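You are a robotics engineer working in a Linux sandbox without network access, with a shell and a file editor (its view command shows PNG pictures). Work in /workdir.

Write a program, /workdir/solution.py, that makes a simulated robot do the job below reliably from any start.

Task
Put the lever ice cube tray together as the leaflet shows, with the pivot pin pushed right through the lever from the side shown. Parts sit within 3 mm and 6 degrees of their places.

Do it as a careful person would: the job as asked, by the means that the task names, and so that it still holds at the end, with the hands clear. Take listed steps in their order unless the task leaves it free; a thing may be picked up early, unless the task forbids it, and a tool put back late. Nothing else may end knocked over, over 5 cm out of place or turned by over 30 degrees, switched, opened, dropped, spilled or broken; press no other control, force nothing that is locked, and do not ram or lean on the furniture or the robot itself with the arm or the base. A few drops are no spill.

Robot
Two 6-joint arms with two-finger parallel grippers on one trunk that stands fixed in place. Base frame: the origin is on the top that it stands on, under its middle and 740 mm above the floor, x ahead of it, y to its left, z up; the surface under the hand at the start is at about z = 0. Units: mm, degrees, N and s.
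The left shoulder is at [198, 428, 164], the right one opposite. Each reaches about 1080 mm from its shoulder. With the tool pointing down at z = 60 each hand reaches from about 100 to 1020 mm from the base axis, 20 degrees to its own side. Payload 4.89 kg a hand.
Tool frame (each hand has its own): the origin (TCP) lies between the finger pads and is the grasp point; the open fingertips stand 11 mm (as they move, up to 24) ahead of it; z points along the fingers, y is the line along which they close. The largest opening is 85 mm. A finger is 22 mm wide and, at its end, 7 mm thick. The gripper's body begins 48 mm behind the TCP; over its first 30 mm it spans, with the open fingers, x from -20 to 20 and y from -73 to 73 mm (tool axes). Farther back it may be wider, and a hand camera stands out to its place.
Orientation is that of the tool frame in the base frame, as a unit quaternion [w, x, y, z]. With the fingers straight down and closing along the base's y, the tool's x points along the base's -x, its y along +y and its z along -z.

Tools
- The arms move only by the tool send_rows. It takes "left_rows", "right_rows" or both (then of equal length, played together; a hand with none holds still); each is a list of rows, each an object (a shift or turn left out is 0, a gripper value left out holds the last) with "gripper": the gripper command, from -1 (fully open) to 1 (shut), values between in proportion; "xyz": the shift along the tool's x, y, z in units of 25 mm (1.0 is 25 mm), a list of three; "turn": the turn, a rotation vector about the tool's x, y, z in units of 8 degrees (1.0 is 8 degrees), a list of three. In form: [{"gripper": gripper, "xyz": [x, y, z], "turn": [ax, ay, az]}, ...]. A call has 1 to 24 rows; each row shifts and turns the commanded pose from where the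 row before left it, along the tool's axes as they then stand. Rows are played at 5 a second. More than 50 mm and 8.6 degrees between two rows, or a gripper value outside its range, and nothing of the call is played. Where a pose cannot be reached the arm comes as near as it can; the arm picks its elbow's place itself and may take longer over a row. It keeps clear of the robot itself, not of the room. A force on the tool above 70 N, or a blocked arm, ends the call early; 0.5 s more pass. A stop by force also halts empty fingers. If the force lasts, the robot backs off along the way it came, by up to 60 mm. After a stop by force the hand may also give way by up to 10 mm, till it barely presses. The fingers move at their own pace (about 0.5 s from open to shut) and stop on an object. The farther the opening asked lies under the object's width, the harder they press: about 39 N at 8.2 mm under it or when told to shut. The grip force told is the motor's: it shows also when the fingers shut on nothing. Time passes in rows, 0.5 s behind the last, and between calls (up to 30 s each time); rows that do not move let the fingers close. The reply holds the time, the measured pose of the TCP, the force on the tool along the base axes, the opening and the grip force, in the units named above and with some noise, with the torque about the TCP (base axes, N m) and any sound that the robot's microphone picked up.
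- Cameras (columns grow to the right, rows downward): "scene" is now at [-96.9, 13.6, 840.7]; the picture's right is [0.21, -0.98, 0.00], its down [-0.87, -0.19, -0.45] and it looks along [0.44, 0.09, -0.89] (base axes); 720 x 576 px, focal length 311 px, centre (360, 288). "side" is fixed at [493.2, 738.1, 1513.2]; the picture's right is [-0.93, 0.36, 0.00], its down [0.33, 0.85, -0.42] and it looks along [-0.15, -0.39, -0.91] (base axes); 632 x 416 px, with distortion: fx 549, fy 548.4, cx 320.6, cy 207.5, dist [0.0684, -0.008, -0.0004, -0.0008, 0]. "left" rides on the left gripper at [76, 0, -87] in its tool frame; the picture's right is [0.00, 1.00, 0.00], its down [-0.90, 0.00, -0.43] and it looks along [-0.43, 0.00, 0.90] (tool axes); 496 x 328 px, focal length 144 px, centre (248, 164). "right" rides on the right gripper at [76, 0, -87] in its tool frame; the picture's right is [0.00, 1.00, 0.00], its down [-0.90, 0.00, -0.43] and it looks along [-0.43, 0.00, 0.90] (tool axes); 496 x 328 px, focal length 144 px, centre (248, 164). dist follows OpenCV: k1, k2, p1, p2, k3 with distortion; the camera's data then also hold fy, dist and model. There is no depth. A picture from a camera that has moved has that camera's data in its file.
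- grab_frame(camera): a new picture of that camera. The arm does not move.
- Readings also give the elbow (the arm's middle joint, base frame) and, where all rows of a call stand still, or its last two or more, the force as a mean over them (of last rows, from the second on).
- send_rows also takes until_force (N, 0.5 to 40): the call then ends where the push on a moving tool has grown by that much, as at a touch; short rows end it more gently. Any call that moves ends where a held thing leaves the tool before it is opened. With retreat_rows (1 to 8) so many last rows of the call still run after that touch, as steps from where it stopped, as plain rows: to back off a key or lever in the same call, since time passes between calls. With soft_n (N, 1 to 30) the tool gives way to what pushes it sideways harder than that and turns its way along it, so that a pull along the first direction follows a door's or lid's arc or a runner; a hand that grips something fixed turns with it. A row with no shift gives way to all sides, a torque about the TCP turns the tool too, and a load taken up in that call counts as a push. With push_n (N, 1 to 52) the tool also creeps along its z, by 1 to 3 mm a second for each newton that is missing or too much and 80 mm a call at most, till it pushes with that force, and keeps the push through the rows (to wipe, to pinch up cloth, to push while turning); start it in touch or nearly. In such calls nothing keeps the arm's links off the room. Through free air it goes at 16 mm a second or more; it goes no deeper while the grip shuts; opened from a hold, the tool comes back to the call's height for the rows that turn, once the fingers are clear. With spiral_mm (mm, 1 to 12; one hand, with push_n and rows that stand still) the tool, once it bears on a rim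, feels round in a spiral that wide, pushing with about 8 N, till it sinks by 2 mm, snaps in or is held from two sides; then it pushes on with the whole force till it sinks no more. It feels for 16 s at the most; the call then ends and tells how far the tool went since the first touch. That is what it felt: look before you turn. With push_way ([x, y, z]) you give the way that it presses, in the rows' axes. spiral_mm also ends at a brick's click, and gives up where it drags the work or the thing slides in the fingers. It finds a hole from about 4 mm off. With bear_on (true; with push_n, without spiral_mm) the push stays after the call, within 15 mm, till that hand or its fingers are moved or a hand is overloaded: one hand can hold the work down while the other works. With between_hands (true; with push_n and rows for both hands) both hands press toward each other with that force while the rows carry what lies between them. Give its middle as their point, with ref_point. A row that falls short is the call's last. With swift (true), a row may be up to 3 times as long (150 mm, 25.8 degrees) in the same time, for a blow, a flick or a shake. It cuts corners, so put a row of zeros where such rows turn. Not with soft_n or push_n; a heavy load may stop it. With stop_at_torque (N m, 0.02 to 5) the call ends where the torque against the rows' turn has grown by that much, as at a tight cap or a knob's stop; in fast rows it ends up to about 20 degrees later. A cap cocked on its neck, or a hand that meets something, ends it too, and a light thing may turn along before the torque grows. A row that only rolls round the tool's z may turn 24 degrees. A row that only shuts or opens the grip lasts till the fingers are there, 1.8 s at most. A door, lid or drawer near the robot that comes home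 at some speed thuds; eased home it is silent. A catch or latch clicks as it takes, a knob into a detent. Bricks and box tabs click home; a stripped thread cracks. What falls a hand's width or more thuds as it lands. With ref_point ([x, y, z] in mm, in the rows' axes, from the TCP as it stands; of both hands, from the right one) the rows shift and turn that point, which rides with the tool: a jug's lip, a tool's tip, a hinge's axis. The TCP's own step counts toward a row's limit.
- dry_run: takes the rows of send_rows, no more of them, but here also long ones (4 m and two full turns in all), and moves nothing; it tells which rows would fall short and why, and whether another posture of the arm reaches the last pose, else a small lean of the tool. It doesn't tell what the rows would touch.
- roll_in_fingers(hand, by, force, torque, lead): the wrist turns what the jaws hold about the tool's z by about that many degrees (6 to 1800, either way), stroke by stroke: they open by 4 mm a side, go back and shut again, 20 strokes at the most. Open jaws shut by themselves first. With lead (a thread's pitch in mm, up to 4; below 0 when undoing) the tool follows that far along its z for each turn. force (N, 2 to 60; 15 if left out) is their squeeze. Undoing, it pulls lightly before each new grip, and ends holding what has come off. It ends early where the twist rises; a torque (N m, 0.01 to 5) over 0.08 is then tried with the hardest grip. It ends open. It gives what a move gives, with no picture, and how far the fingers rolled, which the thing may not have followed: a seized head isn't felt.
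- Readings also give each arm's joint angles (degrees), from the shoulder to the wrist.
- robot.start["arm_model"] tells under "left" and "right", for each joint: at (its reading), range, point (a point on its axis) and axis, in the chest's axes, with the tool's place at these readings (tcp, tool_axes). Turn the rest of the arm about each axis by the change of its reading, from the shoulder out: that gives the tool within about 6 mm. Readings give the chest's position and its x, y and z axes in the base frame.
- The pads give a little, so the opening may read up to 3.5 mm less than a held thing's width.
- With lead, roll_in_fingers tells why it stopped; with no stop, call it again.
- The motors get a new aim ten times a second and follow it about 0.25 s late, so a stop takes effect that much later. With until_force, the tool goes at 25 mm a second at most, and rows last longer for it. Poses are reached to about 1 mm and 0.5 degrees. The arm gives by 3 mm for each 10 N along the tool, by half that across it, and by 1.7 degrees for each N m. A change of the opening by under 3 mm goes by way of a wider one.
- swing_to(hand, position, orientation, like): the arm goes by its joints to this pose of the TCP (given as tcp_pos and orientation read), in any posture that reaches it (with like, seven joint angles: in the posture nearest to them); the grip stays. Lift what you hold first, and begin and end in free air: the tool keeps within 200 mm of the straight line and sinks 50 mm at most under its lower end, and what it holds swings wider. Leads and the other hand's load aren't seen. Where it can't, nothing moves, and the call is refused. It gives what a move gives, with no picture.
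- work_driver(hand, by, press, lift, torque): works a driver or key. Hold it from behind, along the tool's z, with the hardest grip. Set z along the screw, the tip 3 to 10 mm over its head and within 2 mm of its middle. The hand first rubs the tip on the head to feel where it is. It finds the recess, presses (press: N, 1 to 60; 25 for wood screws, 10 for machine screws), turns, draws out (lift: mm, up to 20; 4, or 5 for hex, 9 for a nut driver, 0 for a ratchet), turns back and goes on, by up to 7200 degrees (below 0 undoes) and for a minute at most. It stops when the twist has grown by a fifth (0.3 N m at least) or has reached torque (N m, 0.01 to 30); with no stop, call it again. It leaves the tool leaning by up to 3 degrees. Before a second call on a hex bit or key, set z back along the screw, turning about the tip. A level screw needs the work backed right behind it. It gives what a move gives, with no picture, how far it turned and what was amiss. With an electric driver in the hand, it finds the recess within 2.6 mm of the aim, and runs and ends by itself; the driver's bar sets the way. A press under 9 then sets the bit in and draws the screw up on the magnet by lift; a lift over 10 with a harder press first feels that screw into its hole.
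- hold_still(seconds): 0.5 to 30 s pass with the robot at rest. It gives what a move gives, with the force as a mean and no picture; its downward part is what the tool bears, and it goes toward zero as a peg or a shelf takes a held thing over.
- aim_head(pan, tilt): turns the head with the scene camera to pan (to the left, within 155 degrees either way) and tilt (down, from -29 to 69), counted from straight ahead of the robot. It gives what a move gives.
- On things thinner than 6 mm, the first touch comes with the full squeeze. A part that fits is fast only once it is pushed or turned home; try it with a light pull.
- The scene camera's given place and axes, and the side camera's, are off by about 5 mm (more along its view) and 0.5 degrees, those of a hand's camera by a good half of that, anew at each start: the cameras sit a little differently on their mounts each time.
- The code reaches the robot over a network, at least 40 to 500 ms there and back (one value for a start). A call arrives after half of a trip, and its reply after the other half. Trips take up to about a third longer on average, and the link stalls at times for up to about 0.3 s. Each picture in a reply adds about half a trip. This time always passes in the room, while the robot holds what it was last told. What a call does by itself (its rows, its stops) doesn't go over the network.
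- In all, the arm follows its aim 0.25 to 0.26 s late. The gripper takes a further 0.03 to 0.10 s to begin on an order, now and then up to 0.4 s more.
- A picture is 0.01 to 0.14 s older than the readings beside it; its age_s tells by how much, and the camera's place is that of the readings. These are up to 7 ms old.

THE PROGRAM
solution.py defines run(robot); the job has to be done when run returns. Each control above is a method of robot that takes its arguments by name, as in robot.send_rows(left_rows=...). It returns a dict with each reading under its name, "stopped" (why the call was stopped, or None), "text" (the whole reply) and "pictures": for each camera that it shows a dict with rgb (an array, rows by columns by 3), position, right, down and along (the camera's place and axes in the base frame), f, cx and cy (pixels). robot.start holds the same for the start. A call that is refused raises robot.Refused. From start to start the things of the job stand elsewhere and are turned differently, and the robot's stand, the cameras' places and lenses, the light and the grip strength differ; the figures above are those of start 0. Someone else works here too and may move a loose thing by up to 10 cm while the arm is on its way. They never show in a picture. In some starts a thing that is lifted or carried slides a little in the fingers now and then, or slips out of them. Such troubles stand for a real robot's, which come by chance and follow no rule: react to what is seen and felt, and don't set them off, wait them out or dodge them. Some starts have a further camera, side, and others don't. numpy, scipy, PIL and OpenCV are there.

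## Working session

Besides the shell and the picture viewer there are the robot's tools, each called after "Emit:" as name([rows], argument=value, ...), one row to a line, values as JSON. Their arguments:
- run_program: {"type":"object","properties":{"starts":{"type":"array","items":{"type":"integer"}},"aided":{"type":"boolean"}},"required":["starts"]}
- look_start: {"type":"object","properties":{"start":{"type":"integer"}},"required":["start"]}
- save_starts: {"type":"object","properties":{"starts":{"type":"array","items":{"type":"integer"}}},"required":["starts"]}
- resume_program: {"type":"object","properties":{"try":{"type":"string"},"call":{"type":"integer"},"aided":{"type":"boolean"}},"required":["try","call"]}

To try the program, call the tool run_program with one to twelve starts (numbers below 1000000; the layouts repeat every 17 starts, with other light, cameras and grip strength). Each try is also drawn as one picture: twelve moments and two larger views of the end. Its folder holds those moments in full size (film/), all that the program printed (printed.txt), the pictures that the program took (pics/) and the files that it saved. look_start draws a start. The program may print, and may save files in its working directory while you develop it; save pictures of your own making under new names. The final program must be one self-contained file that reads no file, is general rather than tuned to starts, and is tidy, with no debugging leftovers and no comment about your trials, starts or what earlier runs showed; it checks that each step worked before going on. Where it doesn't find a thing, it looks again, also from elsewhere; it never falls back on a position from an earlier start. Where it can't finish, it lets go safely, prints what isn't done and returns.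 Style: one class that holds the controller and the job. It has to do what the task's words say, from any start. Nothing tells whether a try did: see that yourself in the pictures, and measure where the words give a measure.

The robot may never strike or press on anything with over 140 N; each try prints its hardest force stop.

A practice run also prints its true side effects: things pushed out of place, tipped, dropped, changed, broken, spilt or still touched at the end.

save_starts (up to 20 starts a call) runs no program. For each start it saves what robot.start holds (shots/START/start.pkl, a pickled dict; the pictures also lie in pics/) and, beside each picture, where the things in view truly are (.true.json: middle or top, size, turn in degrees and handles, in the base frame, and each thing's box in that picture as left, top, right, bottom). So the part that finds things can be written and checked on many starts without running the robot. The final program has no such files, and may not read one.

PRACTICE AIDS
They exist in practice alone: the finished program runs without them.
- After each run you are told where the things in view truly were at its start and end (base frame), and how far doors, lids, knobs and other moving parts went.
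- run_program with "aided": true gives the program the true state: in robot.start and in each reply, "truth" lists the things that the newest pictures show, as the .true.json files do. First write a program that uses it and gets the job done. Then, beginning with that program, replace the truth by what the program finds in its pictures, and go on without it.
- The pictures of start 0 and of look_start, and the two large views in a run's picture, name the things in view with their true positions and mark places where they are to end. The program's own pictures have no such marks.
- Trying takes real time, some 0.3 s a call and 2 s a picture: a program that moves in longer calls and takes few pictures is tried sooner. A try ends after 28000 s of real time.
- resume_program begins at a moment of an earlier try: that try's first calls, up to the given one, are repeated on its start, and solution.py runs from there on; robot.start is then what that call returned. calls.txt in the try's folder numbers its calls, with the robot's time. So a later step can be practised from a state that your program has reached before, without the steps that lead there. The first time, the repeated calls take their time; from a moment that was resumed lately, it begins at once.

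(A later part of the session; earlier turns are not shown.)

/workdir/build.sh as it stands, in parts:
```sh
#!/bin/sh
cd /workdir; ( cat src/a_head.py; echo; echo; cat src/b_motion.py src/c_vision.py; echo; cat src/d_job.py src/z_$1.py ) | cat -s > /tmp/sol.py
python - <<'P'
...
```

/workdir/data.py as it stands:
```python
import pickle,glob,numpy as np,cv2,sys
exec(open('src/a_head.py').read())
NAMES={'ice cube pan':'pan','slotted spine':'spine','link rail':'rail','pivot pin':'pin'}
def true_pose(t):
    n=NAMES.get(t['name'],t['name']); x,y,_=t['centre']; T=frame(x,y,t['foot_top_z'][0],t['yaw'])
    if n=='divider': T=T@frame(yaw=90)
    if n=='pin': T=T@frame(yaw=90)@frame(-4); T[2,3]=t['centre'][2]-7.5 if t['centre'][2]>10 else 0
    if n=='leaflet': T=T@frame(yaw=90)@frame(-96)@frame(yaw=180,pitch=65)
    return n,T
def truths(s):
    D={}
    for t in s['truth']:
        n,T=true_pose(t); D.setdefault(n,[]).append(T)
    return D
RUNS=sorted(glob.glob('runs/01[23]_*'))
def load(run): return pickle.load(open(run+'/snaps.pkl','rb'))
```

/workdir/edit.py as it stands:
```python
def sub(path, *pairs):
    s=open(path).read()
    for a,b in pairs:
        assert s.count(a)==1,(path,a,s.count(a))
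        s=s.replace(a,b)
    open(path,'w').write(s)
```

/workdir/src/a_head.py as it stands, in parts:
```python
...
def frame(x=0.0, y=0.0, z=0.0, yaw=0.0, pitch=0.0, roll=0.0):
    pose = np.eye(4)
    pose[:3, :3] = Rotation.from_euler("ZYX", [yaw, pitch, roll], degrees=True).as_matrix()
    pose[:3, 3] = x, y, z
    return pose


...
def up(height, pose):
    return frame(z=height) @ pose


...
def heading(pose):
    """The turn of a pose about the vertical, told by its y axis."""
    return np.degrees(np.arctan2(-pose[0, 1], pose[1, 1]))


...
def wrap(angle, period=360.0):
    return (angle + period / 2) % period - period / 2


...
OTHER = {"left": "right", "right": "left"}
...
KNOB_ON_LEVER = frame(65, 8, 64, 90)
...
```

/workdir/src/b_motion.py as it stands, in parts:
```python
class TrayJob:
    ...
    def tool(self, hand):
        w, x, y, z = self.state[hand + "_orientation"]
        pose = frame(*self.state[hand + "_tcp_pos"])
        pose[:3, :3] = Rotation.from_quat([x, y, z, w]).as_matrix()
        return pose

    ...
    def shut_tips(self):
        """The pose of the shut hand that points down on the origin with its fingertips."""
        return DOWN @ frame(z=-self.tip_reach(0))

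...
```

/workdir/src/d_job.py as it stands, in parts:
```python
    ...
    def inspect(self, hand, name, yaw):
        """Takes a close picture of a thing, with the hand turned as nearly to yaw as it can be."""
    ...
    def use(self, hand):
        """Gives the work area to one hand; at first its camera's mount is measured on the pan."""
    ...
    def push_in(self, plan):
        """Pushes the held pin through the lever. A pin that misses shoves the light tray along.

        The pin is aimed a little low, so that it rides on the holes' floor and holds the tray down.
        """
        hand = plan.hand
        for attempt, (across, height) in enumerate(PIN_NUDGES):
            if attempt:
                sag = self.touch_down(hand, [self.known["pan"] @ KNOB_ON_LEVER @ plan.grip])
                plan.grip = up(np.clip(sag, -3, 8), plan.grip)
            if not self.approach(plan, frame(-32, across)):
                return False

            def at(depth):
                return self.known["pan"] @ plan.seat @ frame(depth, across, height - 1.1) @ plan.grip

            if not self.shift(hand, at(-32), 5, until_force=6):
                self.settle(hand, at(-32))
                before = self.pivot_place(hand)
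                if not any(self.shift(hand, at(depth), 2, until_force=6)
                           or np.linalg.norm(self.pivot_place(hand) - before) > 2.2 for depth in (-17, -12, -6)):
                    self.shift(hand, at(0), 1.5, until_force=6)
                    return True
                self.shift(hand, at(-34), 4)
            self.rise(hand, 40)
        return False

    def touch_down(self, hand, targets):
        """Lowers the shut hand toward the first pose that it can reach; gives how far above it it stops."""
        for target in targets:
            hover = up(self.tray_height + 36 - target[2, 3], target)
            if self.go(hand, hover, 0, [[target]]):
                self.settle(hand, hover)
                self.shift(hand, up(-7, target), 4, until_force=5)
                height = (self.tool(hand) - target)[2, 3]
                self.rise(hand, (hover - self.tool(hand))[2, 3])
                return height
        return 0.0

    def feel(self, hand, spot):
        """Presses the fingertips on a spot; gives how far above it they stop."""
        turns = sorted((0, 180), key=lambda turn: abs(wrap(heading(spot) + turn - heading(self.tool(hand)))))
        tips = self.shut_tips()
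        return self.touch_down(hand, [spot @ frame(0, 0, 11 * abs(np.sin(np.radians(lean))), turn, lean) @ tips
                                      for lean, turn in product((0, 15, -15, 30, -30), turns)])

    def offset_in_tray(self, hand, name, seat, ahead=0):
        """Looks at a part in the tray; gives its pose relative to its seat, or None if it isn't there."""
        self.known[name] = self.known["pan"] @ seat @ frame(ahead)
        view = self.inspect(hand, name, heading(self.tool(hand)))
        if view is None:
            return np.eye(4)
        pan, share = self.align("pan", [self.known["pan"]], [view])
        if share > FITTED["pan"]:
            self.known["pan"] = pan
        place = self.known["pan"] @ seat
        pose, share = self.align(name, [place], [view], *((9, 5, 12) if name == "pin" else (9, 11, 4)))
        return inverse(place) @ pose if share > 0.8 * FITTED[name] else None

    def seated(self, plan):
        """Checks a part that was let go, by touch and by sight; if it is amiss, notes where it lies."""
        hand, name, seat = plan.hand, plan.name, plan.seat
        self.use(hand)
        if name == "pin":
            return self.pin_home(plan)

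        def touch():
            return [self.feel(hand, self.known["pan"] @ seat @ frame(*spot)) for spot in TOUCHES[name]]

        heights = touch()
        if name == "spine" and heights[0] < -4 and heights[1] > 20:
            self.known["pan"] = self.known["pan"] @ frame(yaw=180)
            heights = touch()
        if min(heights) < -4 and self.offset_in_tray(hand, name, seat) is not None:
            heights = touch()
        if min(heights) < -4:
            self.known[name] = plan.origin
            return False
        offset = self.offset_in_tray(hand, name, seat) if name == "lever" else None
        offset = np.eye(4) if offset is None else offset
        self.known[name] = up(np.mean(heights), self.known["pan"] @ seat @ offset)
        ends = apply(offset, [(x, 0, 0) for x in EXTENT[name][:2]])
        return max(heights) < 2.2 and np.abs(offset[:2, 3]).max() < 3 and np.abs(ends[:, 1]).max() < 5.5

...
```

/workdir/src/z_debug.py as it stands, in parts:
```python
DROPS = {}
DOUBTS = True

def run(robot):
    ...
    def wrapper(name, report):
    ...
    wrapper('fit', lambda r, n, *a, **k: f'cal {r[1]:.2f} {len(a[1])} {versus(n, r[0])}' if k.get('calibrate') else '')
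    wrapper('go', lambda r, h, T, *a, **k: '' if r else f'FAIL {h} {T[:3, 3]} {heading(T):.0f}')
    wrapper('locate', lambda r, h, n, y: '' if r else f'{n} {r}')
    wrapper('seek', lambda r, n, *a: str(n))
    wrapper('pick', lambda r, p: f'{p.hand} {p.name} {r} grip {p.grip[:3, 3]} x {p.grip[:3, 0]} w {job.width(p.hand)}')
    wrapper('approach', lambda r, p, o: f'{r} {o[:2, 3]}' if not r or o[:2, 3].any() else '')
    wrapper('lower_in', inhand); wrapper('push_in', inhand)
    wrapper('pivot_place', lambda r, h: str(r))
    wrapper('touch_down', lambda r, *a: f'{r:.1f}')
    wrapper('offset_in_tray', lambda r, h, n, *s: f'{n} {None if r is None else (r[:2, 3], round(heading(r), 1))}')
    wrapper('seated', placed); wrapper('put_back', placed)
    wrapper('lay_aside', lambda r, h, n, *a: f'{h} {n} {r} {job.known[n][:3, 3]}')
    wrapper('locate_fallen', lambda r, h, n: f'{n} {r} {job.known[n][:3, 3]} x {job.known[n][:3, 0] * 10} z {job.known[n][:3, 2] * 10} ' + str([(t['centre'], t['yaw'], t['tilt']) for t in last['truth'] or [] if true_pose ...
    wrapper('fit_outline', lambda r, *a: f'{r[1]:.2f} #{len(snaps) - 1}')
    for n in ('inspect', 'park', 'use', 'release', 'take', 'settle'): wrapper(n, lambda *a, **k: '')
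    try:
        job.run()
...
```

```bash
cd /workdir; sed -i 's/^DOUBTS = True/DOUBTS = False/' src/z_debug.py; cat src/c_vision.py; ./build.sh final; python3 -c "import solution"; timeout 500 python3 mock.py 7 | tail -15
```

```text
    # ------------------------------------------------------------------ pictures

    def look(self, hand):
        picture = self.call("grab_frame", camera=hand)["pictures"][hand]
        return self.make_view(hand, picture, self.tool(hand), self.width(hand))

    def make_view(self, hand, picture, tool, width):
        """A picture with its colours told relative to the table, and the fingers masked out."""
        axes = np.array([picture["right"], picture["down"], picture["along"]]).T
        tool = tool.copy()
        tool[:3, :3] = Rotation.from_matrix(axes @ CAMERA[:3, :3].T).as_matrix()
        view = SimpleNamespace(hand=hand, tool=tool, focal=picture["f"],
                               centre=np.array([picture["cx"], picture["cy"]]) - 0.5)
        rgb = np.ascontiguousarray(picture["rgb"][..., :3])
        free = np.ones(rgb.shape[:2], np.uint8)
        for box in self.hand_boxes(width)[4:] + [(-20, 20, -45, 45, -90, -47)]:
            corners = self.project(view, apply(tool, lattice(box[:4] + (max(box[4], -85), box[5]), 999)))
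            cv2.fillConvexPoly(free, cv2.convexHull(np.clip(corners, -3000, 3000).astype(np.int32)), 0)
        free[int(0.86 * len(free)):] = 0
        view.free = cv2.erode(free, np.ones((7, 7), np.uint8), borderValue=0).astype(np.float32)

        smooth = cv2.GaussianBlur(rgb.astype(np.float32), (0, 0), 0.6) + 3
        table = self.table_colour(view, smooth)
        view.image = (smooth / table).astype(np.float32)
        red, green, blue = np.moveaxis(np.log(view.image), -1, 0)
        warm, cool = red - green + TABLE_TINT[0], blue - green + TABLE_TINT[1]
        hue, strength = np.degrees(np.arctan2(-cool, warm)), np.hypot(warm, cool)
        light = (red + green + blue) / 3
        bare = ramp((warm * TABLE_TINT[0] + cool * TABLE_TINT[1]) / np.dot(TABLE_TINT, TABLE_TINT), 0.35, 0.75)
        bare *= smooth.max(-1) < 252
        lit = ramp(light, -1.1, -0.8)
        grey = (1 - bare) * ramp(strength, 0.26, 0.16) * lit
        brightness = rgb.mean(-1).astype(np.uint8)
        shade = np.log((cv2.medianBlur(brightness, 51) + 3.0) / smooth.mean(-1))
        colours = {
            "table": bare * lit,
            "grey": grey,
            "white": grey * ramp(light, 0, 0.25),
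            "red": ramp(strength, 0.15, 0.3) * ramp(hue, -25, -5) * ramp(hue, 46, 36),
            "wood": ramp(strength, 0.06, 0.18) * ramp(hue, 33, 44) * ramp(hue, 76, 66) * lit,
            "yellow": ramp(strength, 0.08, 0.22) * ramp(hue, 62, 72) * ramp(hue, 135, 115),
            "dark": np.maximum(ramp(shade, 0.15, 0.5), 0.6 * grey) * (1 - 0.7 * bare) * ramp(warm, 0.5, 0.3),
            "lit": ramp(light, -1.0, -0.7),
        }
        view.colour = {name: layer.astype(np.float32) for name, layer in colours.items()}
        return view

    def table_colour(self, view, picture):
        """The table is the bluest of the large things in a picture, whatever the camera's cast."""
        usable = (view.free > 0) & (picture[..., 1] > 45)
        colours = picture[usable][::5] if usable.sum() > 500 else picture.reshape(-1, 3)
        blueness = np.log(colours[:, 2] / colours[:, 0])
        level = np.percentile(blueness, 78)
        for _ in range(3):
            alike = np.abs(blueness - level) < 0.09
            level = np.median(blueness[alike])
        return np.median(colours[alike], axis=0)

    def project(self, view, points, mount=None):
        camera = view.tool @ (self.mount[view.hand] if mount is None else mount)
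        local = (points - camera[:3, 3]) @ camera[:3, :3]
        return local[..., :2] / np.maximum(local[..., 2:], 1.0) * view.focal + view.centre

    @staticmethod
    def sample(layer, pixels, smooth=cv2.INTER_LINEAR):
        """Reads a picture between its pixels; outside it there is zero."""
        pixels = np.clip(pixels, -99, 9999).astype(np.float32)
        pieces = [cv2.remap(layer, pixels[first:first + 30000], None, smooth)
                  for first in range(0, len(pixels), 30000)]
        return np.concatenate(pieces)

    def seen(self, views, colours, points, dark_hides=True):
        """The mean colours of points over several views, and how well each point shows."""
        total, weights = np.zeros((len(colours),) + points.shape[:-1]), np.zeros(points.shape[:-1])
        for view in views:
            pixels = self.project(view, points)
            weight = self.sample(view.free * view.colour["lit"] if dark_hides else view.free, pixels)
            weight = weight * (500 / np.linalg.norm(points[:, :1] - apply(view.tool, CAMERA[:3, 3]), axis=-1)) ** 3
            weights += weight
            total += [weight * self.sample(view.colour[colour], pixels) for colour in colours]
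        return total / (weights + 1e-6), ramp(weights, 0, 0.45)

    def patch_score(self, name, views, poses):
        """How well a thing's colour fills its patch, with bare table round it; 1 is the best."""
        colour, (x0, x1, y0, y1, z), border = PATCHES[name]
        pitch = np.sqrt((x1 - x0) * (y1 - y0) / 28)
        inside = lattice((x0, x1, y0, y1, z, z), pitch)
        around = lattice((x0 - border, x1 + border, y0 - border, y1 + border, z, z), pitch * 1.2)
        around = around[box_distance(around, (x0, x1, y0, y1, -99, 99)) > border - 0.1]
        points = np.einsum("nij,mj->nmi", poses[:, :3, :3], np.vstack([inside, around])) + poses[:, None, :3, 3]
        (own, table), shown = self.seen(views, (colour, "table"), points, name != "pin")
        count = len(inside)
        filled = np.mean((own * shown + 0.4 * (1 - shown))[:, :count], axis=1)
        clear = ((1 - own) * (0.5 + 0.5 * table) * shown + 0.6 * (1 - shown))[:, count:]
        if colour in ("wood", "red"):  # like the wall and the floor, which have the table on one side only
            return filled * np.sqrt(clear[:, around[:, 1] > 0].mean(1) * clear[:, around[:, 1] < 0].mean(1))
        return filled * clear.mean(1)

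    def search(self, name, views, near=None):
        """Finds a thing by its colour, anywhere or near a pose; gives its pose and a score."""
        rest = RESTING.get(name, np.eye(4))
        colour, (x0, x1, y0, y1, z), _ = PATCHES[name]
        middle = apply(rest, [(x0 + x1) / 2, 0, z])
        centred = frame(-middle[0], -middle[1]) @ rest
        step = np.clip((y1 - y0) / 5, 4, 30)
        spots = lattice(WORK_AREA + (middle[2], middle[2]), step)
        if near is not None:
            spots = spots[np.linalg.norm(spots[:, :2] - near[:2, 3], axis=1) < 160]
        for other, to_box, box in self.obstacles(("pin", "rail rest")):
            if name == "pin" or name.startswith("fallen") and other in ("pan", "leaflet", "room"):
                spots = spots[box_distance(apply(to_box, spots), box) > 4]
        if not len(spots):
            return None, 0.0
        (own,), shown = self.seen(views, (colour,), spots[:, None], name != "pin")
        spots = spots[(own * shown)[:, 0] > 0.4]
        if not len(spots):
            return None, 0.0

        def poses_at(places):
            poses = np.tile(np.eye(4), (len(places), 1, 1))
            poses[:, :3, :3] = Rotation.from_euler("z", places[:, 2:], degrees=True).as_matrix()
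            poses[:, :2, 3] = places[:, :2]
            return poses @ centred

        turn = np.clip(1.2 * np.degrees((y1 - y0) / (x1 - x0)), 5, 15)
        yaws = {"pin": [0.0], "leaflet": np.arange(0, 360, 15.0)}.get(name, np.arange(0, 180, turn))
        spots = spots[::1 + len(spots) * len(yaws) // 12000]
        places = np.array([(x, y, yaw) for x, y, _ in spots for yaw in yaws])
        moves = lattice((-1, 1, -1, 1, -1, 1), 1) * [step, step, turn / 2]
        places = places[np.argsort(-self.patch_score(name, views, poses_at(places)))[:12]]
        for scale in (1.5, 1, 1, 0.5, 0.5, 0.25, 0.12):
            tries = places[:, None] + scale * moves
            scores = self.patch_score(name, views, poses_at(tries.reshape(-1, 3))).reshape(len(places), -1)
            places = tries[np.arange(len(places)), scores.argmax(1)]
        best = scores.max(1).argmax()
        return poses_at(places)[best], scores.max()

    @staticmethod
    def stroke_samples(strokes):
        """Points on strokes, their directions and their widths."""
        points, directions, widths = [], [], []
        for x0, y0, x1, y1, z, width in strokes:
            length = np.hypot(x1 - x0, y1 - y0)
            count = int(np.clip(length / 1.5, 3, 40))
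            points += list(np.linspace((x0, y0, z), (x1, y1, z), count))
            directions += [((x1 - x0) / length, (y1 - y0) / length, 0)] * count
            widths += [width] * count
        return np.array(points), np.array(directions), np.array(widths, float)

    def stroke_profiles(self, view, pose, samples, offsets, mount=None):
        """Across each visible stroke point: how much the picture looks like that stroke."""
        points, directions, widths = samples
        pixels = self.project(view, apply(pose, points), mount)
        tangent = self.project(view, apply(pose, points + directions), mount) - pixels
        normal = tangent[:, ::-1] * [1, -1] / (np.linalg.norm(tangent, axis=1)[:, None] + 1e-9)
        sideways = np.cross(directions, [0, 0, 1]) * widths[:, None] / 2
        half = np.abs(np.sum((self.project(view, apply(pose, points + sideways), mount) - pixels) * normal, 1))
        shown = self.sample(view.free, pixels[:, None])[:, 0] > 0.99

        def slope(shift):
            spots = pixels[:, None] + (offsets + shift[:, None])[..., None] * normal[:, None]
            return (self.sample(view.image, spots + 0.5 * normal[:, None], cv2.INTER_CUBIC)
                    - self.sample(view.image, spots - 0.5 * normal[:, None], cv2.INTER_CUBIC))

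        half = np.where(widths != 0, np.hypot(half, 0.9), 0)
        rise, fall = slope(-half), slope(half)
        contrast = np.mean(rise * fall, axis=-1) * np.where(widths == 0, 1, -1)[:, None]
        strength = np.sqrt(np.maximum(contrast, 0)) * ((widths >= 0)[:, None] | (rise.sum(-1) > 0))
        peaks = np.zeros_like(strength)
        middle = strength[:, 1:-1]
        highest = (middle >= strength[:, :-2]) & (middle > strength[:, 2:])
        peaks[:, 1:-1] = highest * middle ** 2 / (middle ** 2 + 0.05 ** 2)
        return shown, normal, peaks

    def stroke_evidence(self, strokes, views, span, place, loose, spacing=0.125):
        """What pictures show across a thing's strokes, and how the strokes move with its coordinates.

        place gives the thing's pose and the camera's mount for a step of the coordinates.
        """
        samples = self.stroke_samples(strokes)
        offsets = np.arange(-span - 1, span + 1.01, spacing)
        pose, mount = place(np.zeros(12))
        probes = [place(0.1 * np.eye(12)[index]) for index in loose]
        slopes, peaks = [], []
        for view in views:
            shown, normal, found = self.stroke_profiles(view, pose, samples, offsets, mount)
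            pixels = self.project(view, apply(pose, samples[0]), mount)
            changes = [self.project(view, apply(moved, samples[0]), turned) - pixels for moved, turned in probes]
            slopes.append(np.sum(np.array(changes) * normal, -1).T[shown] / 0.1)
            peaks.append(found[shown])
        return offsets, np.vstack(slopes), np.vstack(peaks)

    def align(self, name, guesses, views, shift=7.0, aside=7.0, turn=4.0):
        """Tries all shifts and turns round some guesses at a thing's pose, then fits the best."""
        length = EXTENT[name][1]
        grid = lattice((-aside, aside, -turn * length / 57.3, turn * length / 57.3, 0, 0), 0.9)[:, :2]
        grid[:, 1] *= 57.3 / length
        span = 1.3 * (aside + turn * length / 57.3)

        def votes(strokes, start):
            if not strokes:
                return 0
            offsets, slopes, peaks = self.stroke_evidence(
                strokes, views, span, lambda step: (start @ nudge(step[:6]), None), (1, 5), 0.25)
            near = np.maximum(maximum_filter1d(peaks, 5, axis=1), 0.6 * maximum_filter1d(peaks, 9, axis=1))
            index = np.clip((slopes @ grid.T - offsets[0]) / 0.25 + 0.5, 0, len(offsets) - 1).astype(int)
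            return np.sum(np.take_along_axis(near, index, 1) - 0.3, axis=0)

        best, found = -np.inf, guesses[0]
        for guess in guesses:
            for along in np.linspace(-shift, shift, int(1.7 * shift) + 1):
                start = guess @ frame(along)
                scores = votes(STROKES[name], start) - votes(VOIDS.get(name), start)
                scores -= (along / shift) ** 2 + (grid[:, 0] / aside) ** 2 + (grid[:, 1] / turn) ** 2
                if scores.max() > best:
                    across, yaw = grid[scores.argmax()]
                    best, found = scores.max(), start @ frame(0, across, 0, yaw)
        return self.fit(name, found, views, reach=2.0)

    def fit(self, name, pose, views, freedom=(4, 4, 0, 0, 0, 3), reach=5.0, calibrate=False):
        """Fits a thing's strokes to pictures; freedom tells how far each coordinate may be off.

        Gives the pose and the share of the strokes that were found.
        """
        spread = np.array(tuple(freedom) + ((2, 2, 4, 0.4, 0.4, 0.4) if calibrate else (0,) * 6), float)
        loose = np.flatnonzero(spread)
        values, prior = np.zeros(12), np.diag(1 / spread[loose] ** 2)

        def place(step):
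            trial = values + step
            return pose @ nudge(trial[:6]), CAMERA @ nudge(trial[6:]) if calibrate else None

        for span in (reach, max(reach / 2, 2.0), 2.0):
            offsets, slopes, peaks = self.stroke_evidence(STROKES[name], views, span, place, loose)
            if len(slopes) < 10:
                return pose, 0.0
            step = np.zeros(len(loose))
            for sigma in np.geomspace(0.5 * span, max(0.5, span / 6), 8):
                match = peaks * np.exp(-0.5 * ((offsets - (slopes @ step)[:, None]) / sigma) ** 2)
                support = match.sum(1)
                aim = match @ offsets / (support + 1e-9)
                weight = 2 * support / (support + 0.4)
                system = slopes.T @ (weight[:, None] * slopes) + prior
                step = np.linalg.solve(system, slopes.T @ (weight * aim) - prior @ values[loose])
            values[loose] += step
        found, mount = place(0)
        if calibrate:
            self.mount[views[0].hand] = mount
        return found, float(np.minimum(support, 1).mean())
1413 solution.py
The tray is assembled.
7 sim 452 cpu 21 rspi@7 ldiv10@0 ldiv10@0 ldiv10@0 ldiv10@0 ldiv10@0 ldiv@21 rrai10@-34 rlev10@26 rpin@-16 {}
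```

```bash
cd /workdir; ls runs | tail -30 | tr '\n' ' '; echo; for r in 019 022 023 030; do echo $r; grep -h -B1 "touch_down 0.0$" runs/${r}_*/log.txt | grep -c FAIL;  grep -h "touch_down" runs/${r}_*/log.txt | wc -l; grep -h "offset_in_tray" runs/${r}_*/log.txt | grep -c "(array(\[0., 0.\]), -\?0.0)"; done; grep -h -B2 "touch_down 0.0$" runs/0{19,22,23,30}_*/log.txt | grep -A1 FAIL | head -30
```

```text
023_start70 024_start62 025_start62 026_start62 027_start100 027_start101 027_start102 027_start103 027_start104 027_start105 027_start106 027_start107 027_start108 027_start109 027_start110 027_start111 028_start109 029_start109 030_start112 030_start113 030_start114 030_start115 030_start116 030_start117 030_start119 030_start121 030_start122 030_start125 030_start126 030_start128 
019
0
129
0
022
0
116
0
023
0
121
0
030
0
141
0
```

```bash
cd /workdir; python3 - <<'P'
from edit import sub
sub('src/d_job.py',
('''                sag = self.touch_down(hand, [self.known["pan"] @ KNOB_ON_LEVER @ plan.grip])
                plan.grip = up(np.clip(sag, -3, 8), plan.grip)''',
'''                sag = self.touch_down(hand, [self.known["pan"] @ KNOB_ON_LEVER @ plan.grip])
                plan.grip = up(np.clip(sag or 0, -3, 8), plan.grip)'''),
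('''                return height
        return 0.0

    def feel(self, hand, spot):
        """Presses the fingertips on a spot; gives how far above it they stop."""
        turns = sorted((0, 180), key=lambda turn: abs(wrap(heading(spot) + turn - heading(self.tool(hand)))))
        tips = self.shut_tips()
        return self.touch_down(hand, [spot @ frame(0, 0, 11 * abs(np.sin(np.radians(lean))), turn, lean) @ tips
                                      for lean, turn in product((0, 15, -15, 30, -30), turns)])
''',
'''                return height
        return None

    def feel(self, nearest, spot):
        """Presses the fingertips of a hand on a spot; gives how far above it they stop."""
        tips = self.shut_tips()
        for hand in (nearest, OTHER[nearest]):
            self.use(hand)
            turns = sorted((0, 180), key=lambda turn: abs(wrap(heading(spot) + turn - heading(self.tool(hand)))))
            height = self.touch_down(hand, [spot @ frame(0, 0, 11 * abs(np.sin(np.radians(lean))), turn, lean) @ tips
                                            for lean, turn in product((0, 15, -15, 30, -30), turns)])
            if height is not None:
                return height
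        raise RuntimeError("no hand gets to the tray to check it")
'''),
('''        """Looks at a part in the tray; gives its pose relative to its seat, or None if it isn't there."""
        self.known[name] = self.known["pan"] @ seat @ frame(ahead)
        view = self.inspect(hand, name, heading(self.tool(hand)))
        if view is None:
            return np.eye(4)
''',
'''        """Looks at a part in the tray; gives its pose relative to its seat, or None if it doesn't show."""
        self.use(hand)
        self.known[name] = self.known["pan"] @ seat @ frame(ahead)
        view = self.inspect(hand, name, heading(self.tool(hand)))
        if view is None:
            return None
'''),
('''        hand, name, seat = plan.hand, plan.name, plan.seat
        self.use(hand)
        if name == "pin":''',
'''        hand, name, seat = plan.hand, plan.name, plan.seat
        if name == "pin":'''),
)
sub('src/z_debug.py', ("wrapper('touch_down', lambda r, *a: f'{r:.1f}')", "wrapper('touch_down', lambda r, *a: 'None' if r is None else f'{r:.1f}')"))
P
awk 'length>120' src/{a_head,b_motion,c_vision,d_job}.py; ./build.sh final; python3 -c "import solution"; for i in 7 11 13; do timeout 180 python3 mock.py $i | tail -2; done
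```

```text
1418 solution.py
The tray is assembled.
7 sim 452 cpu 21 rspi@7 ldiv10@0 ldiv10@0 ldiv10@0 ldiv10@0 ldiv10@0 ldiv@21 rrai10@-34 rlev10@26 rpin@-16 {}
The tray is assembled.
13 sim 456 cpu 22 rspi@7 ldiv@0 ldiv@0 ldiv@0 ldiv10@0 ldiv10@0 ldiv10@21 rrai@0 rlev-20@26 rpin@-16 {}
```

```bash
cd /workdir; time timeout 400 python3 mock.py 11 | tail -5; sed -n 1,200p mock.py | tail -40
```

```text
            for r in rows:
                step=np.array(list(np.array(r.get('xyz',[0,0,0]))*25)+list(np.array(r.get('turn',[0,0,0]))*8))
                assert np.linalg.norm(step[:3])<=50 and np.linalg.norm(step[3:])<=8.6,(fn[:5],step)
                T=T@nudge(step); self.state['t']+=.2
                if 'gripper' in r:
                    w=42.5*(1-r['gripper'])
                    if 'pick' in fn and w==0: w=self.cur.width
                    self.state[h+'_width']=w
            self.state['t']+=.8
            if 'until_force' in k and 'touch_down' in fn: T=up(7,T)
            if 'until_force' in k and 'lower_in' in fn and 'slide' not in fn: T=up(3,T)
            x,y,z,w=Rotation.from_matrix(T[:3,:3]).as_quat()
            self.state[h+'_tcp_pos']=T[:3,3]; self.state[h+'_orientation']=[w,x,y,z]
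        return {'stopped':None}
    def pick(self,p):
        self.cur=p; self.notes.append(f"{p.hand[0]}{p.name[:3]}{'' if abs(p.grip[2,0])<.01 else round(np.degrees(np.arcsin(p.grip[2,0])))}@{apply(p.grip,[0,0,self.tip_reach(p.width)])[0]:.0f}"); r=super().pick(p); self.W[p.name]=None; return r
    def look(self,h): return SimpleNamespace(hand=h)
    def search(self,n,v,near=None): return (self.W[n] if self.W.get(n) is not None else self.known[n]),.9
    def align(self,n,g,v,*a,**k): return (self.W[n] if self.W.get(n) is not None and n!='divider' and n!='pan' else g[0]),.9
    def fit(self,n,p,*a,**k): return p,.9
    def go(self,h,T,*a,**k):
        r=super().go(h,T,*a,**k)
        if not r: self.fails.append(ins.stack(0)[1].function[:4])
        return r
def world(run):
    T={}
    for s in load(run)[:10]:
        for n,L in truths(s).items(): T.setdefault(n,L[0])
    return T
if __name__=='__main__':
  from collections import Counter
  seen=set()
  for run in RUNS:
    n=int(run.split('start')[1])%17
    if n in seen or (len(sys.argv)>1 and str(n) not in sys.argv[1:]): continue
    seen.add(n); r=Robot(); r.start=pickle.load(open(f'shots/{n}/start.pkl','rb'))
    j=Mock(r); j.W=world(run); j.notes=[]; j.fails=[]; t=time.time()
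    try: j.run()
    except Exception: traceback.print_exc()
    print(n,f"sim {j.state['t']:.0f} cpu {time.time()-t:.0f}",' '.join(j.notes),dict(Counter(j.fails)),flush=True)
real	0m0.382s
user	0m0.532s
sys	0m0.052s
```

```bash
cd /workdir; rm -rf src_v3; cp -r src src_v3; cp solution.py final_v3.py; md5sum solution.py; tail -5 solution.py
```

```text
b8597ff5f95a00b8b66939ce0521e832  solution.py
        self.withdraw()


def run(robot):
    TrayJob(robot).run()
```

Emit:
run_program(starts=[130,131,132,133,134,135,136,137,138,139,140,141])

```text
start 130: the program ran to its end; ended at 531 s after 357 calls; force stops 0; side effects: none; picture: runs/031_start130/film.png
truly, at the start (base frame, mm): ice cube pan middle [196.0, -126.0, 19.0], turned -72.0 degrees; slotted spine middle [486.0, -425.0, 36.0], turned -94.0 degrees; divider middle [452.0, 298.0, 29.0], turned -119.0 degrees; divider middle [432.0, 261.0, 29.0], turned -119.0 degrees; divider middle [412.0, 224.0, 29.0], turned -119.0 degrees; divider middle [391.0, 188.0, 29.0], turned -119.0 degrees; divider middle [371.0, 151.0, 29.0], turned -119.0 degrees; divider middle [351.0, 114.0, 29.0], turned -119.0 degrees; link rail middle [384.0, -355.0, 18.0], turned -101.0 degrees; lever middle [260.0, -394.0, 10.0], turned -74.0 degrees; pivot pin middle [457.0, -126.0, 7.0], turned -89.0 degrees; leaflet middle [670.0, -233.0, 133.0], turned -103.0 degrees; spine stand middle [486.0, -425.0, 8.0], turned -94.0 degrees; rail rest middle [384.0, -355.0, 6.0], turned -101.0 degrees; divider stand middle [402.0, 206.0, 9.0], turned -119.0 degrees
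truly, at the end (base frame, mm): ice cube pan middle [194.0, -127.0, 19.0], turned -72.0 degrees; slotted spine middle [193.0, -127.0, 35.0], turned 108.0 degrees; divider middle [168.0, -46.0, 28.0], turned 108.0 degrees; divider middle [178.0, -78.0, 28.0], turned 108.0 degrees; divider middle [189.0, -110.0, 28.0], turned 108.0 degrees; divider middle [199.0, -143.0, 28.0], turned 108.0 degrees; divider middle [210.0, -175.0, 28.0], turned -72.0 degrees; divider middle [221.0, -207.0, 28.0], turned -72.0 degrees; link rail middle [193.0, -126.0, 42.0], turned -72.0 degrees; lever middle [188.0, -112.0, 57.0], turned 108.0 degrees; pivot pin middle [165.0, -23.0, 57.0], turned 107.0 degrees
The tray is assembled.

start 131: the program ran to its end; ended at 625 s after 381 calls; force stops 0; side effects: none; picture: runs/031_start131/film.png
truly, at the start (base frame, mm): ice cube pan middle [224.0, 4.0, 19.0], turned -89.0 degrees; slotted spine middle [398.0, -301.0, 36.0], turned -72.0 degrees; divider middle [241.0, 434.0, 29.0], turned -80.0 degrees; divider middle [248.0, 393.0, 29.0], turned -80.0 degrees; divider middle [255.0, 351.0, 29.0], turned -80.0 degrees; divider middle [262.0, 310.0, 29.0], turned -80.0 degrees; divider middle [269.0, 269.0, 29.0], turned -80.0 degrees; divider middle [276.0, 227.0, 29.0], turned -80.0 degrees; link rail middle [218.0, -297.0, 18.0], turned -112.0 degrees; lever middle [-8.0, -258.0, 10.0], turned -22.0 degrees; pivot pin middle [323.0, -17.0, 7.0], turned -100.0 degrees; leaflet middle [591.0, -6.0, 133.0], turned -88.0 degrees; spine stand middle [398.0, -301.0, 8.0], turned -72.0 degrees
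truly, at the end (base frame, mm): ice cube pan middle [223.0, 3.0, 19.0], turned -89.0 degrees; slotted spine middle [224.0, 3.0, 35.0], turned -89.0 degrees; divider middle [225.0, -82.0, 28.0], turned -89.0 degrees; divider middle [225.0, -48.0, 28.0], turned 91.0 degrees; divider middle [224.0, -14.0, 28.0], turned -89.0 degrees; divider middle [223.0, 20.0, 28.0], turned -89.0 degrees; divider middle [222.0, 54.0, 28.0], turned -89.0 degrees; divider middle [222.0, 88.0, 28.0], turned -89.0 degrees; link rail middle [223.0, 3.0, 42.0], turned -88.0 degrees; lever middle [223.0, -13.0, 57.0], turned -88.0 degrees; pivot pin middle [222.0, -105.0, 58.0], turned -90.0 degrees
The tray is assembled.

start 132: the program ran to its end; ended at 620 s after 386 calls; force stops 0; side effects: none; picture: runs/031_start132/film.png
truly, at the start (base frame, mm): ice cube pan middle [253.0, -10.0, 19.0], turned 60.0 degrees; slotted spine middle [455.0, -297.0, 36.0], turned -89.0 degrees; divider middle [226.0, 437.0, 29.0], turned -65.0 degrees; divider middle [244.0, 399.0, 29.0], turned -65.0 degrees; divider middle [263.0, 361.0, 29.0], turned -65.0 degrees; divider middle [281.0, 323.0, 29.0], turned -65.0 degrees; divider middle [299.0, 285.0, 29.0], turned -65.0 degrees; divider middle [317.0, 247.0, 29.0], turned -65.0 degrees; link rail middle [383.0, -278.0, 18.0], turned -96.0 degrees; lever middle [163.0, -261.0, 10.0], turned -21.0 degrees; pivot pin middle [447.0, -91.0, 7.0], turned -62.0 degrees; leaflet middle [651.0, -7.0, 133.0], turned -104.0 degrees; spine stand middle [455.0, -297.0, 8.0], turned -89.0 degrees; rail rest middle [383.0, -278.0, 6.0], turned -96.0 degrees; divider stand middle [272.0, 342.0, 9.0], turned -65.0 degrees
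truly, at the end (base frame, mm): ice cube pan middle [252.0, -11.0, 19.0], turned 60.0 degrees; slotted spine middle [251.0, -11.0, 35.0], turned -120.0 degrees; divider middle [209.0, -84.0, 28.0], turned -120.0 degrees; divider middle [226.0, -55.0, 28.0], turned 60.0 degrees; divider middle [243.0, -25.0, 28.0], turned -120.0 degrees; divider middle [259.0, 4.0, 28.0], turned -120.0 degrees; divider middle [276.0, 34.0, 28.0], turned -120.0 degrees; divider middle [293.0, 64.0, 28.0], turned -120.0 degrees; link rail middle [251.0, -10.0, 42.0], turned -119.0 degrees; lever middle [243.0, -24.0, 57.0], turned -119.0 degrees; pivot pin middle [195.0, -103.0, 58.0], turned -119.0 degrees
The tray is assembled.

start 133: the program ran to its end; ended at 585 s after 376 calls; force stops 0; side effects: none; picture: runs/031_start133/film.png
truly, at the start (base frame, mm): ice cube pan middle [251.0, 18.0, 19.0], turned -98.0 degrees; slotted spine middle [332.0, -325.0, 36.0], turned -102.0 degrees; divider middle [266.0, 460.0, 29.0], turned -62.0 degrees; divider middle [285.0, 423.0, 29.0], turned -62.0 degrees; divider middle [304.0, 386.0, 29.0], turned -62.0 degrees; divider middle [324.0, 348.0, 29.0], turned -62.0 degrees; divider middle [343.0, 311.0, 29.0], turned -62.0 degrees; divider middle [363.0, 274.0, 29.0], turned -62.0 degrees; link rail middle [235.0, -284.0, 18.0], turned -96.0 degrees; lever middle [47.0, -212.0, 10.0], turned 32.0 degrees; pivot pin middle [391.0, 19.0, 7.0], turned -102.0 degrees; leaflet middle [587.0, 122.0, 133.0], turned -76.0 degrees; divider stand middle [314.0, 367.0, 9.0], turned -62.0 degrees
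truly, at the end (base frame, mm): ice cube pan middle [249.0, 17.0, 19.0], turned -99.0 degrees; slotted spine middle [250.0, 17.0, 35.0], turned -99.0 degrees; divider middle [235.0, -67.0, 28.0], turned -99.0 degrees; divider middle [241.0, -33.0, 28.0], turned -99.0 degrees; divider middle [246.0, 0.0, 28.0], turned -99.0 degrees; divider middle [251.0, 34.0, 28.0], turned -99.0 degrees; divider middle [257.0, 67.0, 28.0], turned -99.0 degrees; divider middle [262.0, 101.0, 28.0], turned -99.0 degrees; link rail middle [249.0, 18.0, 42.0], turned -99.0 degrees; lever middle [244.0, 2.0, 57.0], turned -97.0 degrees; pivot pin middle [228.0, -88.0, 58.0], turned -100.0 degrees
The tray is assembled.

start 134: the program ran to its end; ended at 665 s after 395 calls; force stops 0; side effects: none; picture: runs/031_start134/film.png
truly, at the start (base frame, mm): ice cube pan middle [195.0, 63.0, 19.0], turned 9.0 degrees; slotted spine middle [384.0, -104.0, 36.0], turned -95.0 degrees; divider middle [365.0, 552.0, 29.0], turned -110.0 degrees; divider middle [351.0, 513.0, 29.0], turned -110.0 degrees; divider middle [336.0, 473.0, 29.0], turned -110.0 degrees; divider middle [322.0, 434.0, 29.0], turned -110.0 degrees; divider middle [308.0, 395.0, 29.0], turned -110.0 degrees; divider middle [293.0, 355.0, 29.0], turned -110.0 degrees; link rail middle [261.0, -131.0, 18.0], turned -73.0 degrees; lever middle [50.0, -151.0, 10.0], turned 37.0 degrees; pivot pin middle [364.0, 171.0, 7.0], turned -65.0 degrees; leaflet middle [574.0, 222.0, 133.0], turned -74.0 degrees; spine stand middle [384.0, -104.0, 8.0], turned -95.0 degrees; rail rest middle [261.0, -131.0, 6.0], turned -73.0 degrees
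truly, at the end (base frame, mm): ice cube pan middle [195.0, 62.0, 19.0], turned 8.0 degrees; slotted spine middle [195.0, 63.0, 35.0], turned 8.0 degrees; divider middle [279.0, 75.0, 28.0], turned -171.0 degrees; divider middle [246.0, 70.0, 28.0], turned -172.0 degrees; divider middle [212.0, 65.0, 28.0], turned -172.0 degrees; divider middle [179.0, 60.0, 28.0], turned -172.0 degrees; divider middle [145.0, 55.0, 28.0], turned -172.0 degrees; divider middle [112.0, 50.0, 28.0], turned 8.0 degrees; link rail middle [195.0, 63.0, 42.0], turned 8.0 degrees; lever middle [211.0, 66.0, 57.0], turned 9.0 degrees; pivot pin middle [303.0, 75.0, 58.0], turned 8.0 degrees
The tray is assembled.

start 135: the program ran to its end; ended at 538 s after 369 calls; force stops 0; side effects: none; picture: runs/031_start135/film.png
truly, at the start (base frame, mm): ice cube pan middle [280.0, -66.0, 19.0], turned -169.0 degrees; slotted spine middle [458.0, -396.0, 36.0], turned -86.0 degrees; divider middle [293.0, 268.0, 29.0], turned -75.0 degrees; divider middle [304.0, 227.0, 29.0], turned -75.0 degrees; divider middle [316.0, 187.0, 29.0], turned -75.0 degrees; divider middle [327.0, 146.0, 29.0], turned -75.0 degrees; divider middle [338.0, 106.0, 29.0], turned -75.0 degrees; divider middle [349.0, 65.0, 29.0], turned -75.0 degrees; link rail middle [375.0, -356.0, 18.0], turned -93.0 degrees; lever middle [228.0, -357.0, 10.0], turned -71.0 degrees; pivot pin middle [313.0, -244.0, 7.0], turned -93.0 degrees; leaflet middle [670.0, -121.0, 133.0], turned -87.0 degrees; spine stand middle [458.0, -396.0, 8.0], turned -86.0 degrees; rail rest middle [375.0, -356.0, 6.0], turned -93.0 degrees; divider stand middle [321.0, 167.0, 9.0], turned -75.0 degrees
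truly, at the end (base frame, mm): ice cube pan middle [280.0, -62.0, 19.0], turned -169.0 degrees; slotted spine middle [279.0, -62.0, 35.0], turned 11.0 degrees; divider middle [363.0, -45.0, 28.0], turned -168.0 degrees; divider middle [329.0, -52.0, 28.0], turned -169.0 degrees; divider middle [296.0, -59.0, 28.0], turned -168.0 degrees; divider middle [263.0, -66.0, 28.0], turned -168.0 degrees; divider middle [229.0, -72.0, 28.0], turned -169.0 degrees; divider middle [196.0, -79.0, 28.0], turned -169.0 degrees; link rail middle [278.0, -62.0, 42.0], turned 12.0 degrees; lever middle [294.0, -58.0, 57.0], turned 12.0 degrees; pivot pin middle [385.0, -45.0, 57.0], turned 11.0 degrees
The tray is assembled.

start 136: the program ran to its end; ended at 584 s after 385 calls; force stops 0; side effects: none; picture: runs/031_start136/film.png
truly, at the start (base frame, mm): ice cube pan middle [280.0, 109.0, 19.0], turned 66.0 degrees; slotted spine middle [504.0, -207.0, 36.0], turned -117.0 degrees; divider middle [311.0, 530.0, 29.0], turned -59.0 degrees; divider middle [332.0, 494.0, 29.0], turned -59.0 degrees; divider middle [354.0, 458.0, 29.0], turned -59.0 degrees; divider middle [375.0, 422.0, 29.0], turned -59.0 degrees; divider middle [397.0, 386.0, 29.0], turned -59.0 degrees; divider middle [418.0, 350.0, 29.0], turned -59.0 degrees; link rail middle [282.0, -216.0, 18.0], turned -97.0 degrees; lever middle [143.0, -196.0, 10.0], turned 136.0 degrees; pivot pin middle [444.0, -24.0, 7.0], turned -107.0 degrees; leaflet middle [603.0, 229.0, 133.0], turned -93.0 degrees; spine stand middle [504.0, -207.0, 8.0], turned -117.0 degrees; rail rest middle [282.0, -216.0, 6.0], turned -97.0 degrees
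truly, at the end (base frame, mm): ice cube pan middle [278.0, 109.0, 19.0], turned 66.0 degrees; slotted spine middle [279.0, 109.0, 35.0], turned -114.0 degrees; divider middle [244.0, 31.0, 28.0], turned -114.0 degrees; divider middle [258.0, 62.0, 28.0], turned -114.0 degrees; divider middle [272.0, 94.0, 28.0], turned -114.0 degrees; divider middle [285.0, 125.0, 28.0], turned -114.0 degrees; divider middle [299.0, 156.0, 28.0], turned -114.0 degrees; divider middle [312.0, 187.0, 28.0], turned -114.0 degrees; link rail middle [278.0, 109.0, 42.0], turned -114.0 degrees; lever middle [270.0, 95.0, 57.0], turned -112.0 degrees; pivot pin middle [231.0, 12.0, 57.0], turned -115.0 degrees
The tray is assembled.

start 137: the program ran to its end; ended at 575 s after 330 calls; force stops 0; side effects: none; picture: runs/031_start137/film.png
truly, at the start (base frame, mm): ice cube pan middle [231.0, 40.0, 19.0], turned -49.0 degrees; slotted spine middle [435.0, -297.0, 36.0], turned -77.0 degrees; divider middle [282.0, 437.0, 29.0], turned -118.0 degrees; divider middle [263.0, 400.0, 29.0], turned -118.0 degrees; divider middle [243.0, 363.0, 29.0], turned -118.0 degrees; divider middle [224.0, 326.0, 29.0], turned -118.0 degrees; divider middle [204.0, 288.0, 29.0], turned -118.0 degrees; divider middle [185.0, 251.0, 29.0], turned -118.0 degrees; link rail middle [301.0, -212.0, 18.0], turned -77.0 degrees; lever middle [144.0, -189.0, 10.0], turned 134.0 degrees; pivot pin middle [451.0, 12.0, 7.0], turned -77.0 degrees; leaflet middle [595.0, -62.0, 133.0], turned -90.0 degrees; rail rest middle [301.0, -212.0, 6.0], turned -77.0 degrees; spine stand middle [435.0, -297.0, 8.0], turned -77.0 degrees
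truly, at the end (base frame, mm): ice cube pan middle [232.0, 39.0, 19.0], turned -49.0 degrees; slotted spine middle [231.0, 39.0, 35.0], turned 131.0 degrees; divider middle [175.0, 104.0, 28.0], turned 131.0 degrees; divider middle [198.0, 78.0, 28.0], turned 131.0 degrees; divider middle [221.0, 52.0, 28.0], turned 131.0 degrees; divider middle [243.0, 27.0, 28.0], turned 131.0 degrees; divider middle [265.0, 1.0, 28.0], turned 131.0 degrees; divider middle [288.0, -25.0, 28.0], turned 131.0 degrees; link rail middle [231.0, 39.0, 42.0], turned -49.0 degrees; lever middle [221.0, 51.0, 57.0], turned 132.0 degrees; pivot pin middle [163.0, 123.0, 58.0], turned 130.0 degrees
The tray is assembled.

start 138: the program ran to its end; ended at 551 s after 337 calls; force stops 0; side effects: none; picture: runs/031_start138/film.png
truly, at the start (base frame, mm): ice cube pan middle [218.0, -10.0, 19.0], turned 6.0 degrees; slotted spine middle [442.0, -345.0, 36.0], turned -91.0 degrees; divider middle [283.0, 439.0, 29.0], turned -88.0 degrees; divider middle [284.0, 397.0, 29.0], turned -88.0 degrees; divider middle [285.0, 355.0, 29.0], turned -88.0 degrees; divider middle [287.0, 313.0, 29.0], turned -88.0 degrees; divider middle [288.0, 271.0, 29.0], turned -88.0 degrees; divider middle [289.0, 229.0, 29.0], turned -88.0 degrees; link rail middle [350.0, -306.0, 18.0], turned -97.0 degrees; lever middle [106.0, -209.0, 10.0], turned -149.0 degrees; pivot pin middle [442.0, -25.0, 7.0], turned -73.0 degrees; leaflet middle [652.0, -95.0, 133.0], turned -75.0 degrees; divider stand middle [286.0, 334.0, 9.0], turned -88.0 degrees
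truly, at the end (base frame, mm): ice cube pan middle [218.0, -10.0, 19.0], turned 6.0 degrees; slotted spine middle [218.0, -10.0, 35.0], turned 6.0 degrees; divider middle [302.0, -1.0, 28.0], turned -174.0 degrees; divider middle [268.0, -5.0, 28.0], turned -174.0 degrees; divider middle [235.0, -8.0, 28.0], turned -174.0 degrees; divider middle [201.0, -12.0, 28.0], turned -174.0 degrees; divider middle [167.0, -16.0, 28.0], turned -174.0 degrees; divider middle [133.0, -19.0, 28.0], turned -174.0 degrees; link rail middle [217.0, -10.0, 42.0], turned 6.0 degrees; lever middle [233.0, -9.0, 57.0], turned 7.0 degrees; pivot pin middle [325.0, -3.0, 57.0], turned 6.0 degrees
The tray is assembled.

start 139: the program ran to its end; ended at 493 s after 342 calls; force stops 0; side effects: none; picture: runs/031_start139/film.png
truly, at the start (base frame, mm): ice cube pan middle [375.0, -15.0, 19.0], turned -169.0 degrees; slotted spine middle [468.0, -450.0, 36.0], turned -77.0 degrees; divider middle [360.0, 317.0, 29.0], turned -86.0 degrees; divider middle [363.0, 275.0, 29.0], turned -86.0 degrees; divider middle [366.0, 233.0, 29.0], turned -86.0 degrees; divider middle [369.0, 191.0, 29.0], turned -86.0 degrees; divider middle [372.0, 149.0, 29.0], turned -86.0 degrees; divider middle [375.0, 107.0, 29.0], turned -86.0 degrees; link rail middle [339.0, -429.0, 18.0], turned -114.0 degrees; lever middle [191.0, -496.0, 10.0], turned -101.0 degrees; pivot pin middle [414.0, -251.0, 7.0], turned -70.0 degrees; leaflet middle [657.0, -48.0, 133.0], turned -99.0 degrees; spine stand middle [468.0, -450.0, 8.0], turned -77.0 degrees; divider stand middle [367.0, 212.0, 9.0], turned -86.0 degrees; rail rest middle [339.0, -429.0, 6.0], turned -114.0 degrees
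truly, at the end (base frame, mm): ice cube pan middle [376.0, -15.0, 19.0], turned -169.0 degrees; slotted spine middle [375.0, -14.0, 35.0], turned 11.0 degrees; divider middle [459.0, 2.0, 28.0], turned -169.0 degrees; divider middle [426.0, -5.0, 28.0], turned -169.0 degrees; divider middle [392.0, -12.0, 28.0], turned -169.0 degrees; divider middle [359.0, -18.0, 28.0], turned -169.0 degrees; divider middle [326.0, -24.0, 28.0], turned -169.0 degrees; divider middle [292.0, -31.0, 28.0], turned -169.0 degrees; link rail middle [375.0, -15.0, 42.0], turned 12.0 degrees; lever middle [390.0, -12.0, 57.0], turned 12.0 degrees; pivot pin middle [481.0, 3.0, 58.0], turned 11.0 degrees
The tray is assembled.

start 140: the program ran to its end; ended at 606 s after 425 calls; force stops 0; side effects: none; picture: runs/031_start140/film.png
truly, at the start (base frame, mm): ice cube pan middle [241.0, -33.0, 19.0], turned 107.0 degrees; slotted spine middle [467.0, -288.0, 36.0], turned -90.0 degrees; divider middle [312.0, 356.0, 29.0], turned -116.0 degrees; divider middle [293.0, 319.0, 29.0], turned -116.0 degrees; divider middle [275.0, 281.0, 29.0], turned -116.0 degrees; divider middle [256.0, 243.0, 29.0], turned -116.0 degrees; divider middle [237.0, 205.0, 29.0], turned -116.0 degrees; divider middle [219.0, 168.0, 29.0], turned -116.0 degrees; link rail middle [384.0, -313.0, 18.0], turned -88.0 degrees; lever middle [303.0, -335.0, 10.0], turned -81.0 degrees; pivot pin middle [286.0, -198.0, 7.0], turned -95.0 degrees; leaflet middle [662.0, -72.0, 133.0], turned -95.0 degrees; spine stand middle [467.0, -288.0, 8.0], turned -90.0 degrees; divider stand middle [265.0, 262.0, 9.0], turned -116.0 degrees; rail rest middle [384.0, -313.0, 6.0], turned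 -88.0 degrees
truly, at the end (base frame, mm): ice cube pan middle [245.0, -34.0, 19.0], turned 108.0 degrees; slotted spine middle [245.0, -33.0, 35.0], turned -72.0 degrees; divider middle [271.0, -115.0, 28.0], turned 108.0 degrees; divider middle [261.0, -82.0, 28.0], turned 108.0 degrees; divider middle [250.0, -50.0, 28.0], turned 108.0 degrees; divider middle [239.0, -18.0, 28.0], turned -72.0 degrees; divider middle [229.0, 15.0, 28.0], turned -72.0 degrees; divider middle [218.0, 47.0, 28.0], turned -72.0 degrees; link rail middle [244.0, -33.0, 42.0], turned -72.0 degrees; lever middle [251.0, -48.0, 57.0], turned -72.0 degrees; pivot pin middle [276.0, -137.0, 58.0], turned -72.0 degrees
The tray is assembled.

start 141: the program ran to its end; ended at 578 s after 355 calls; force stops 0; side effects: none; picture: runs/031_start141/film.png
truly, at the start (base frame, mm): ice cube pan middle [201.0, -99.0, 19.0], turned 29.0 degrees; slotted spine middle [493.0, -401.0, 36.0], turned -72.0 degrees; divider middle [266.0, 331.0, 29.0], turned -89.0 degrees; divider middle [267.0, 289.0, 29.0], turned -89.0 degrees; divider middle [267.0, 247.0, 29.0], turned -89.0 degrees; divider middle [268.0, 205.0, 29.0], turned -89.0 degrees; divider middle [268.0, 163.0, 29.0], turned -89.0 degrees; divider middle [269.0, 121.0, 29.0], turned -89.0 degrees; link rail middle [366.0, -326.0, 18.0], turned -65.0 degrees; lever middle [192.0, -307.0, 10.0], turned 157.0 degrees; pivot pin middle [479.0, -89.0, 7.0], turned -121.0 degrees; spine stand middle [493.0, -401.0, 8.0], turned -72.0 degrees; rail rest middle [366.0, -326.0, 6.0], turned -65.0 degrees; leaflet middle [665.0, 37.0, 133.0], turned -91.0 degrees; divider stand middle [267.0, 226.0, 9.0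], turned -89.0 degrees
truly, at the end (base frame, mm): ice cube pan middle [203.0, -99.0, 19.0], turned 29.0 degrees; slotted spine middle [203.0, -98.0, 35.0], turned 29.0 degrees; divider middle [277.0, -57.0, 28.0], turned -151.0 degrees; divider middle [247.0, -74.0, 28.0], turned -151.0 degrees; divider middle [218.0, -90.0, 28.0], turned -151.0 degrees; divider middle [188.0, -107.0, 28.0], turned -150.0 degrees; divider middle [158.0, -123.0, 28.0], turned -151.0 degrees; divider middle [128.0, -140.0, 28.0], turned -151.0 degrees; link rail middle [202.0, -98.0, 42.0], turned 30.0 degrees; lever middle [217.0, -92.0, 57.0], turned 31.0 degrees; pivot pin middle [299.0, -49.0, 58.0], turned 29.0 degrees
The tray is assembled.
```

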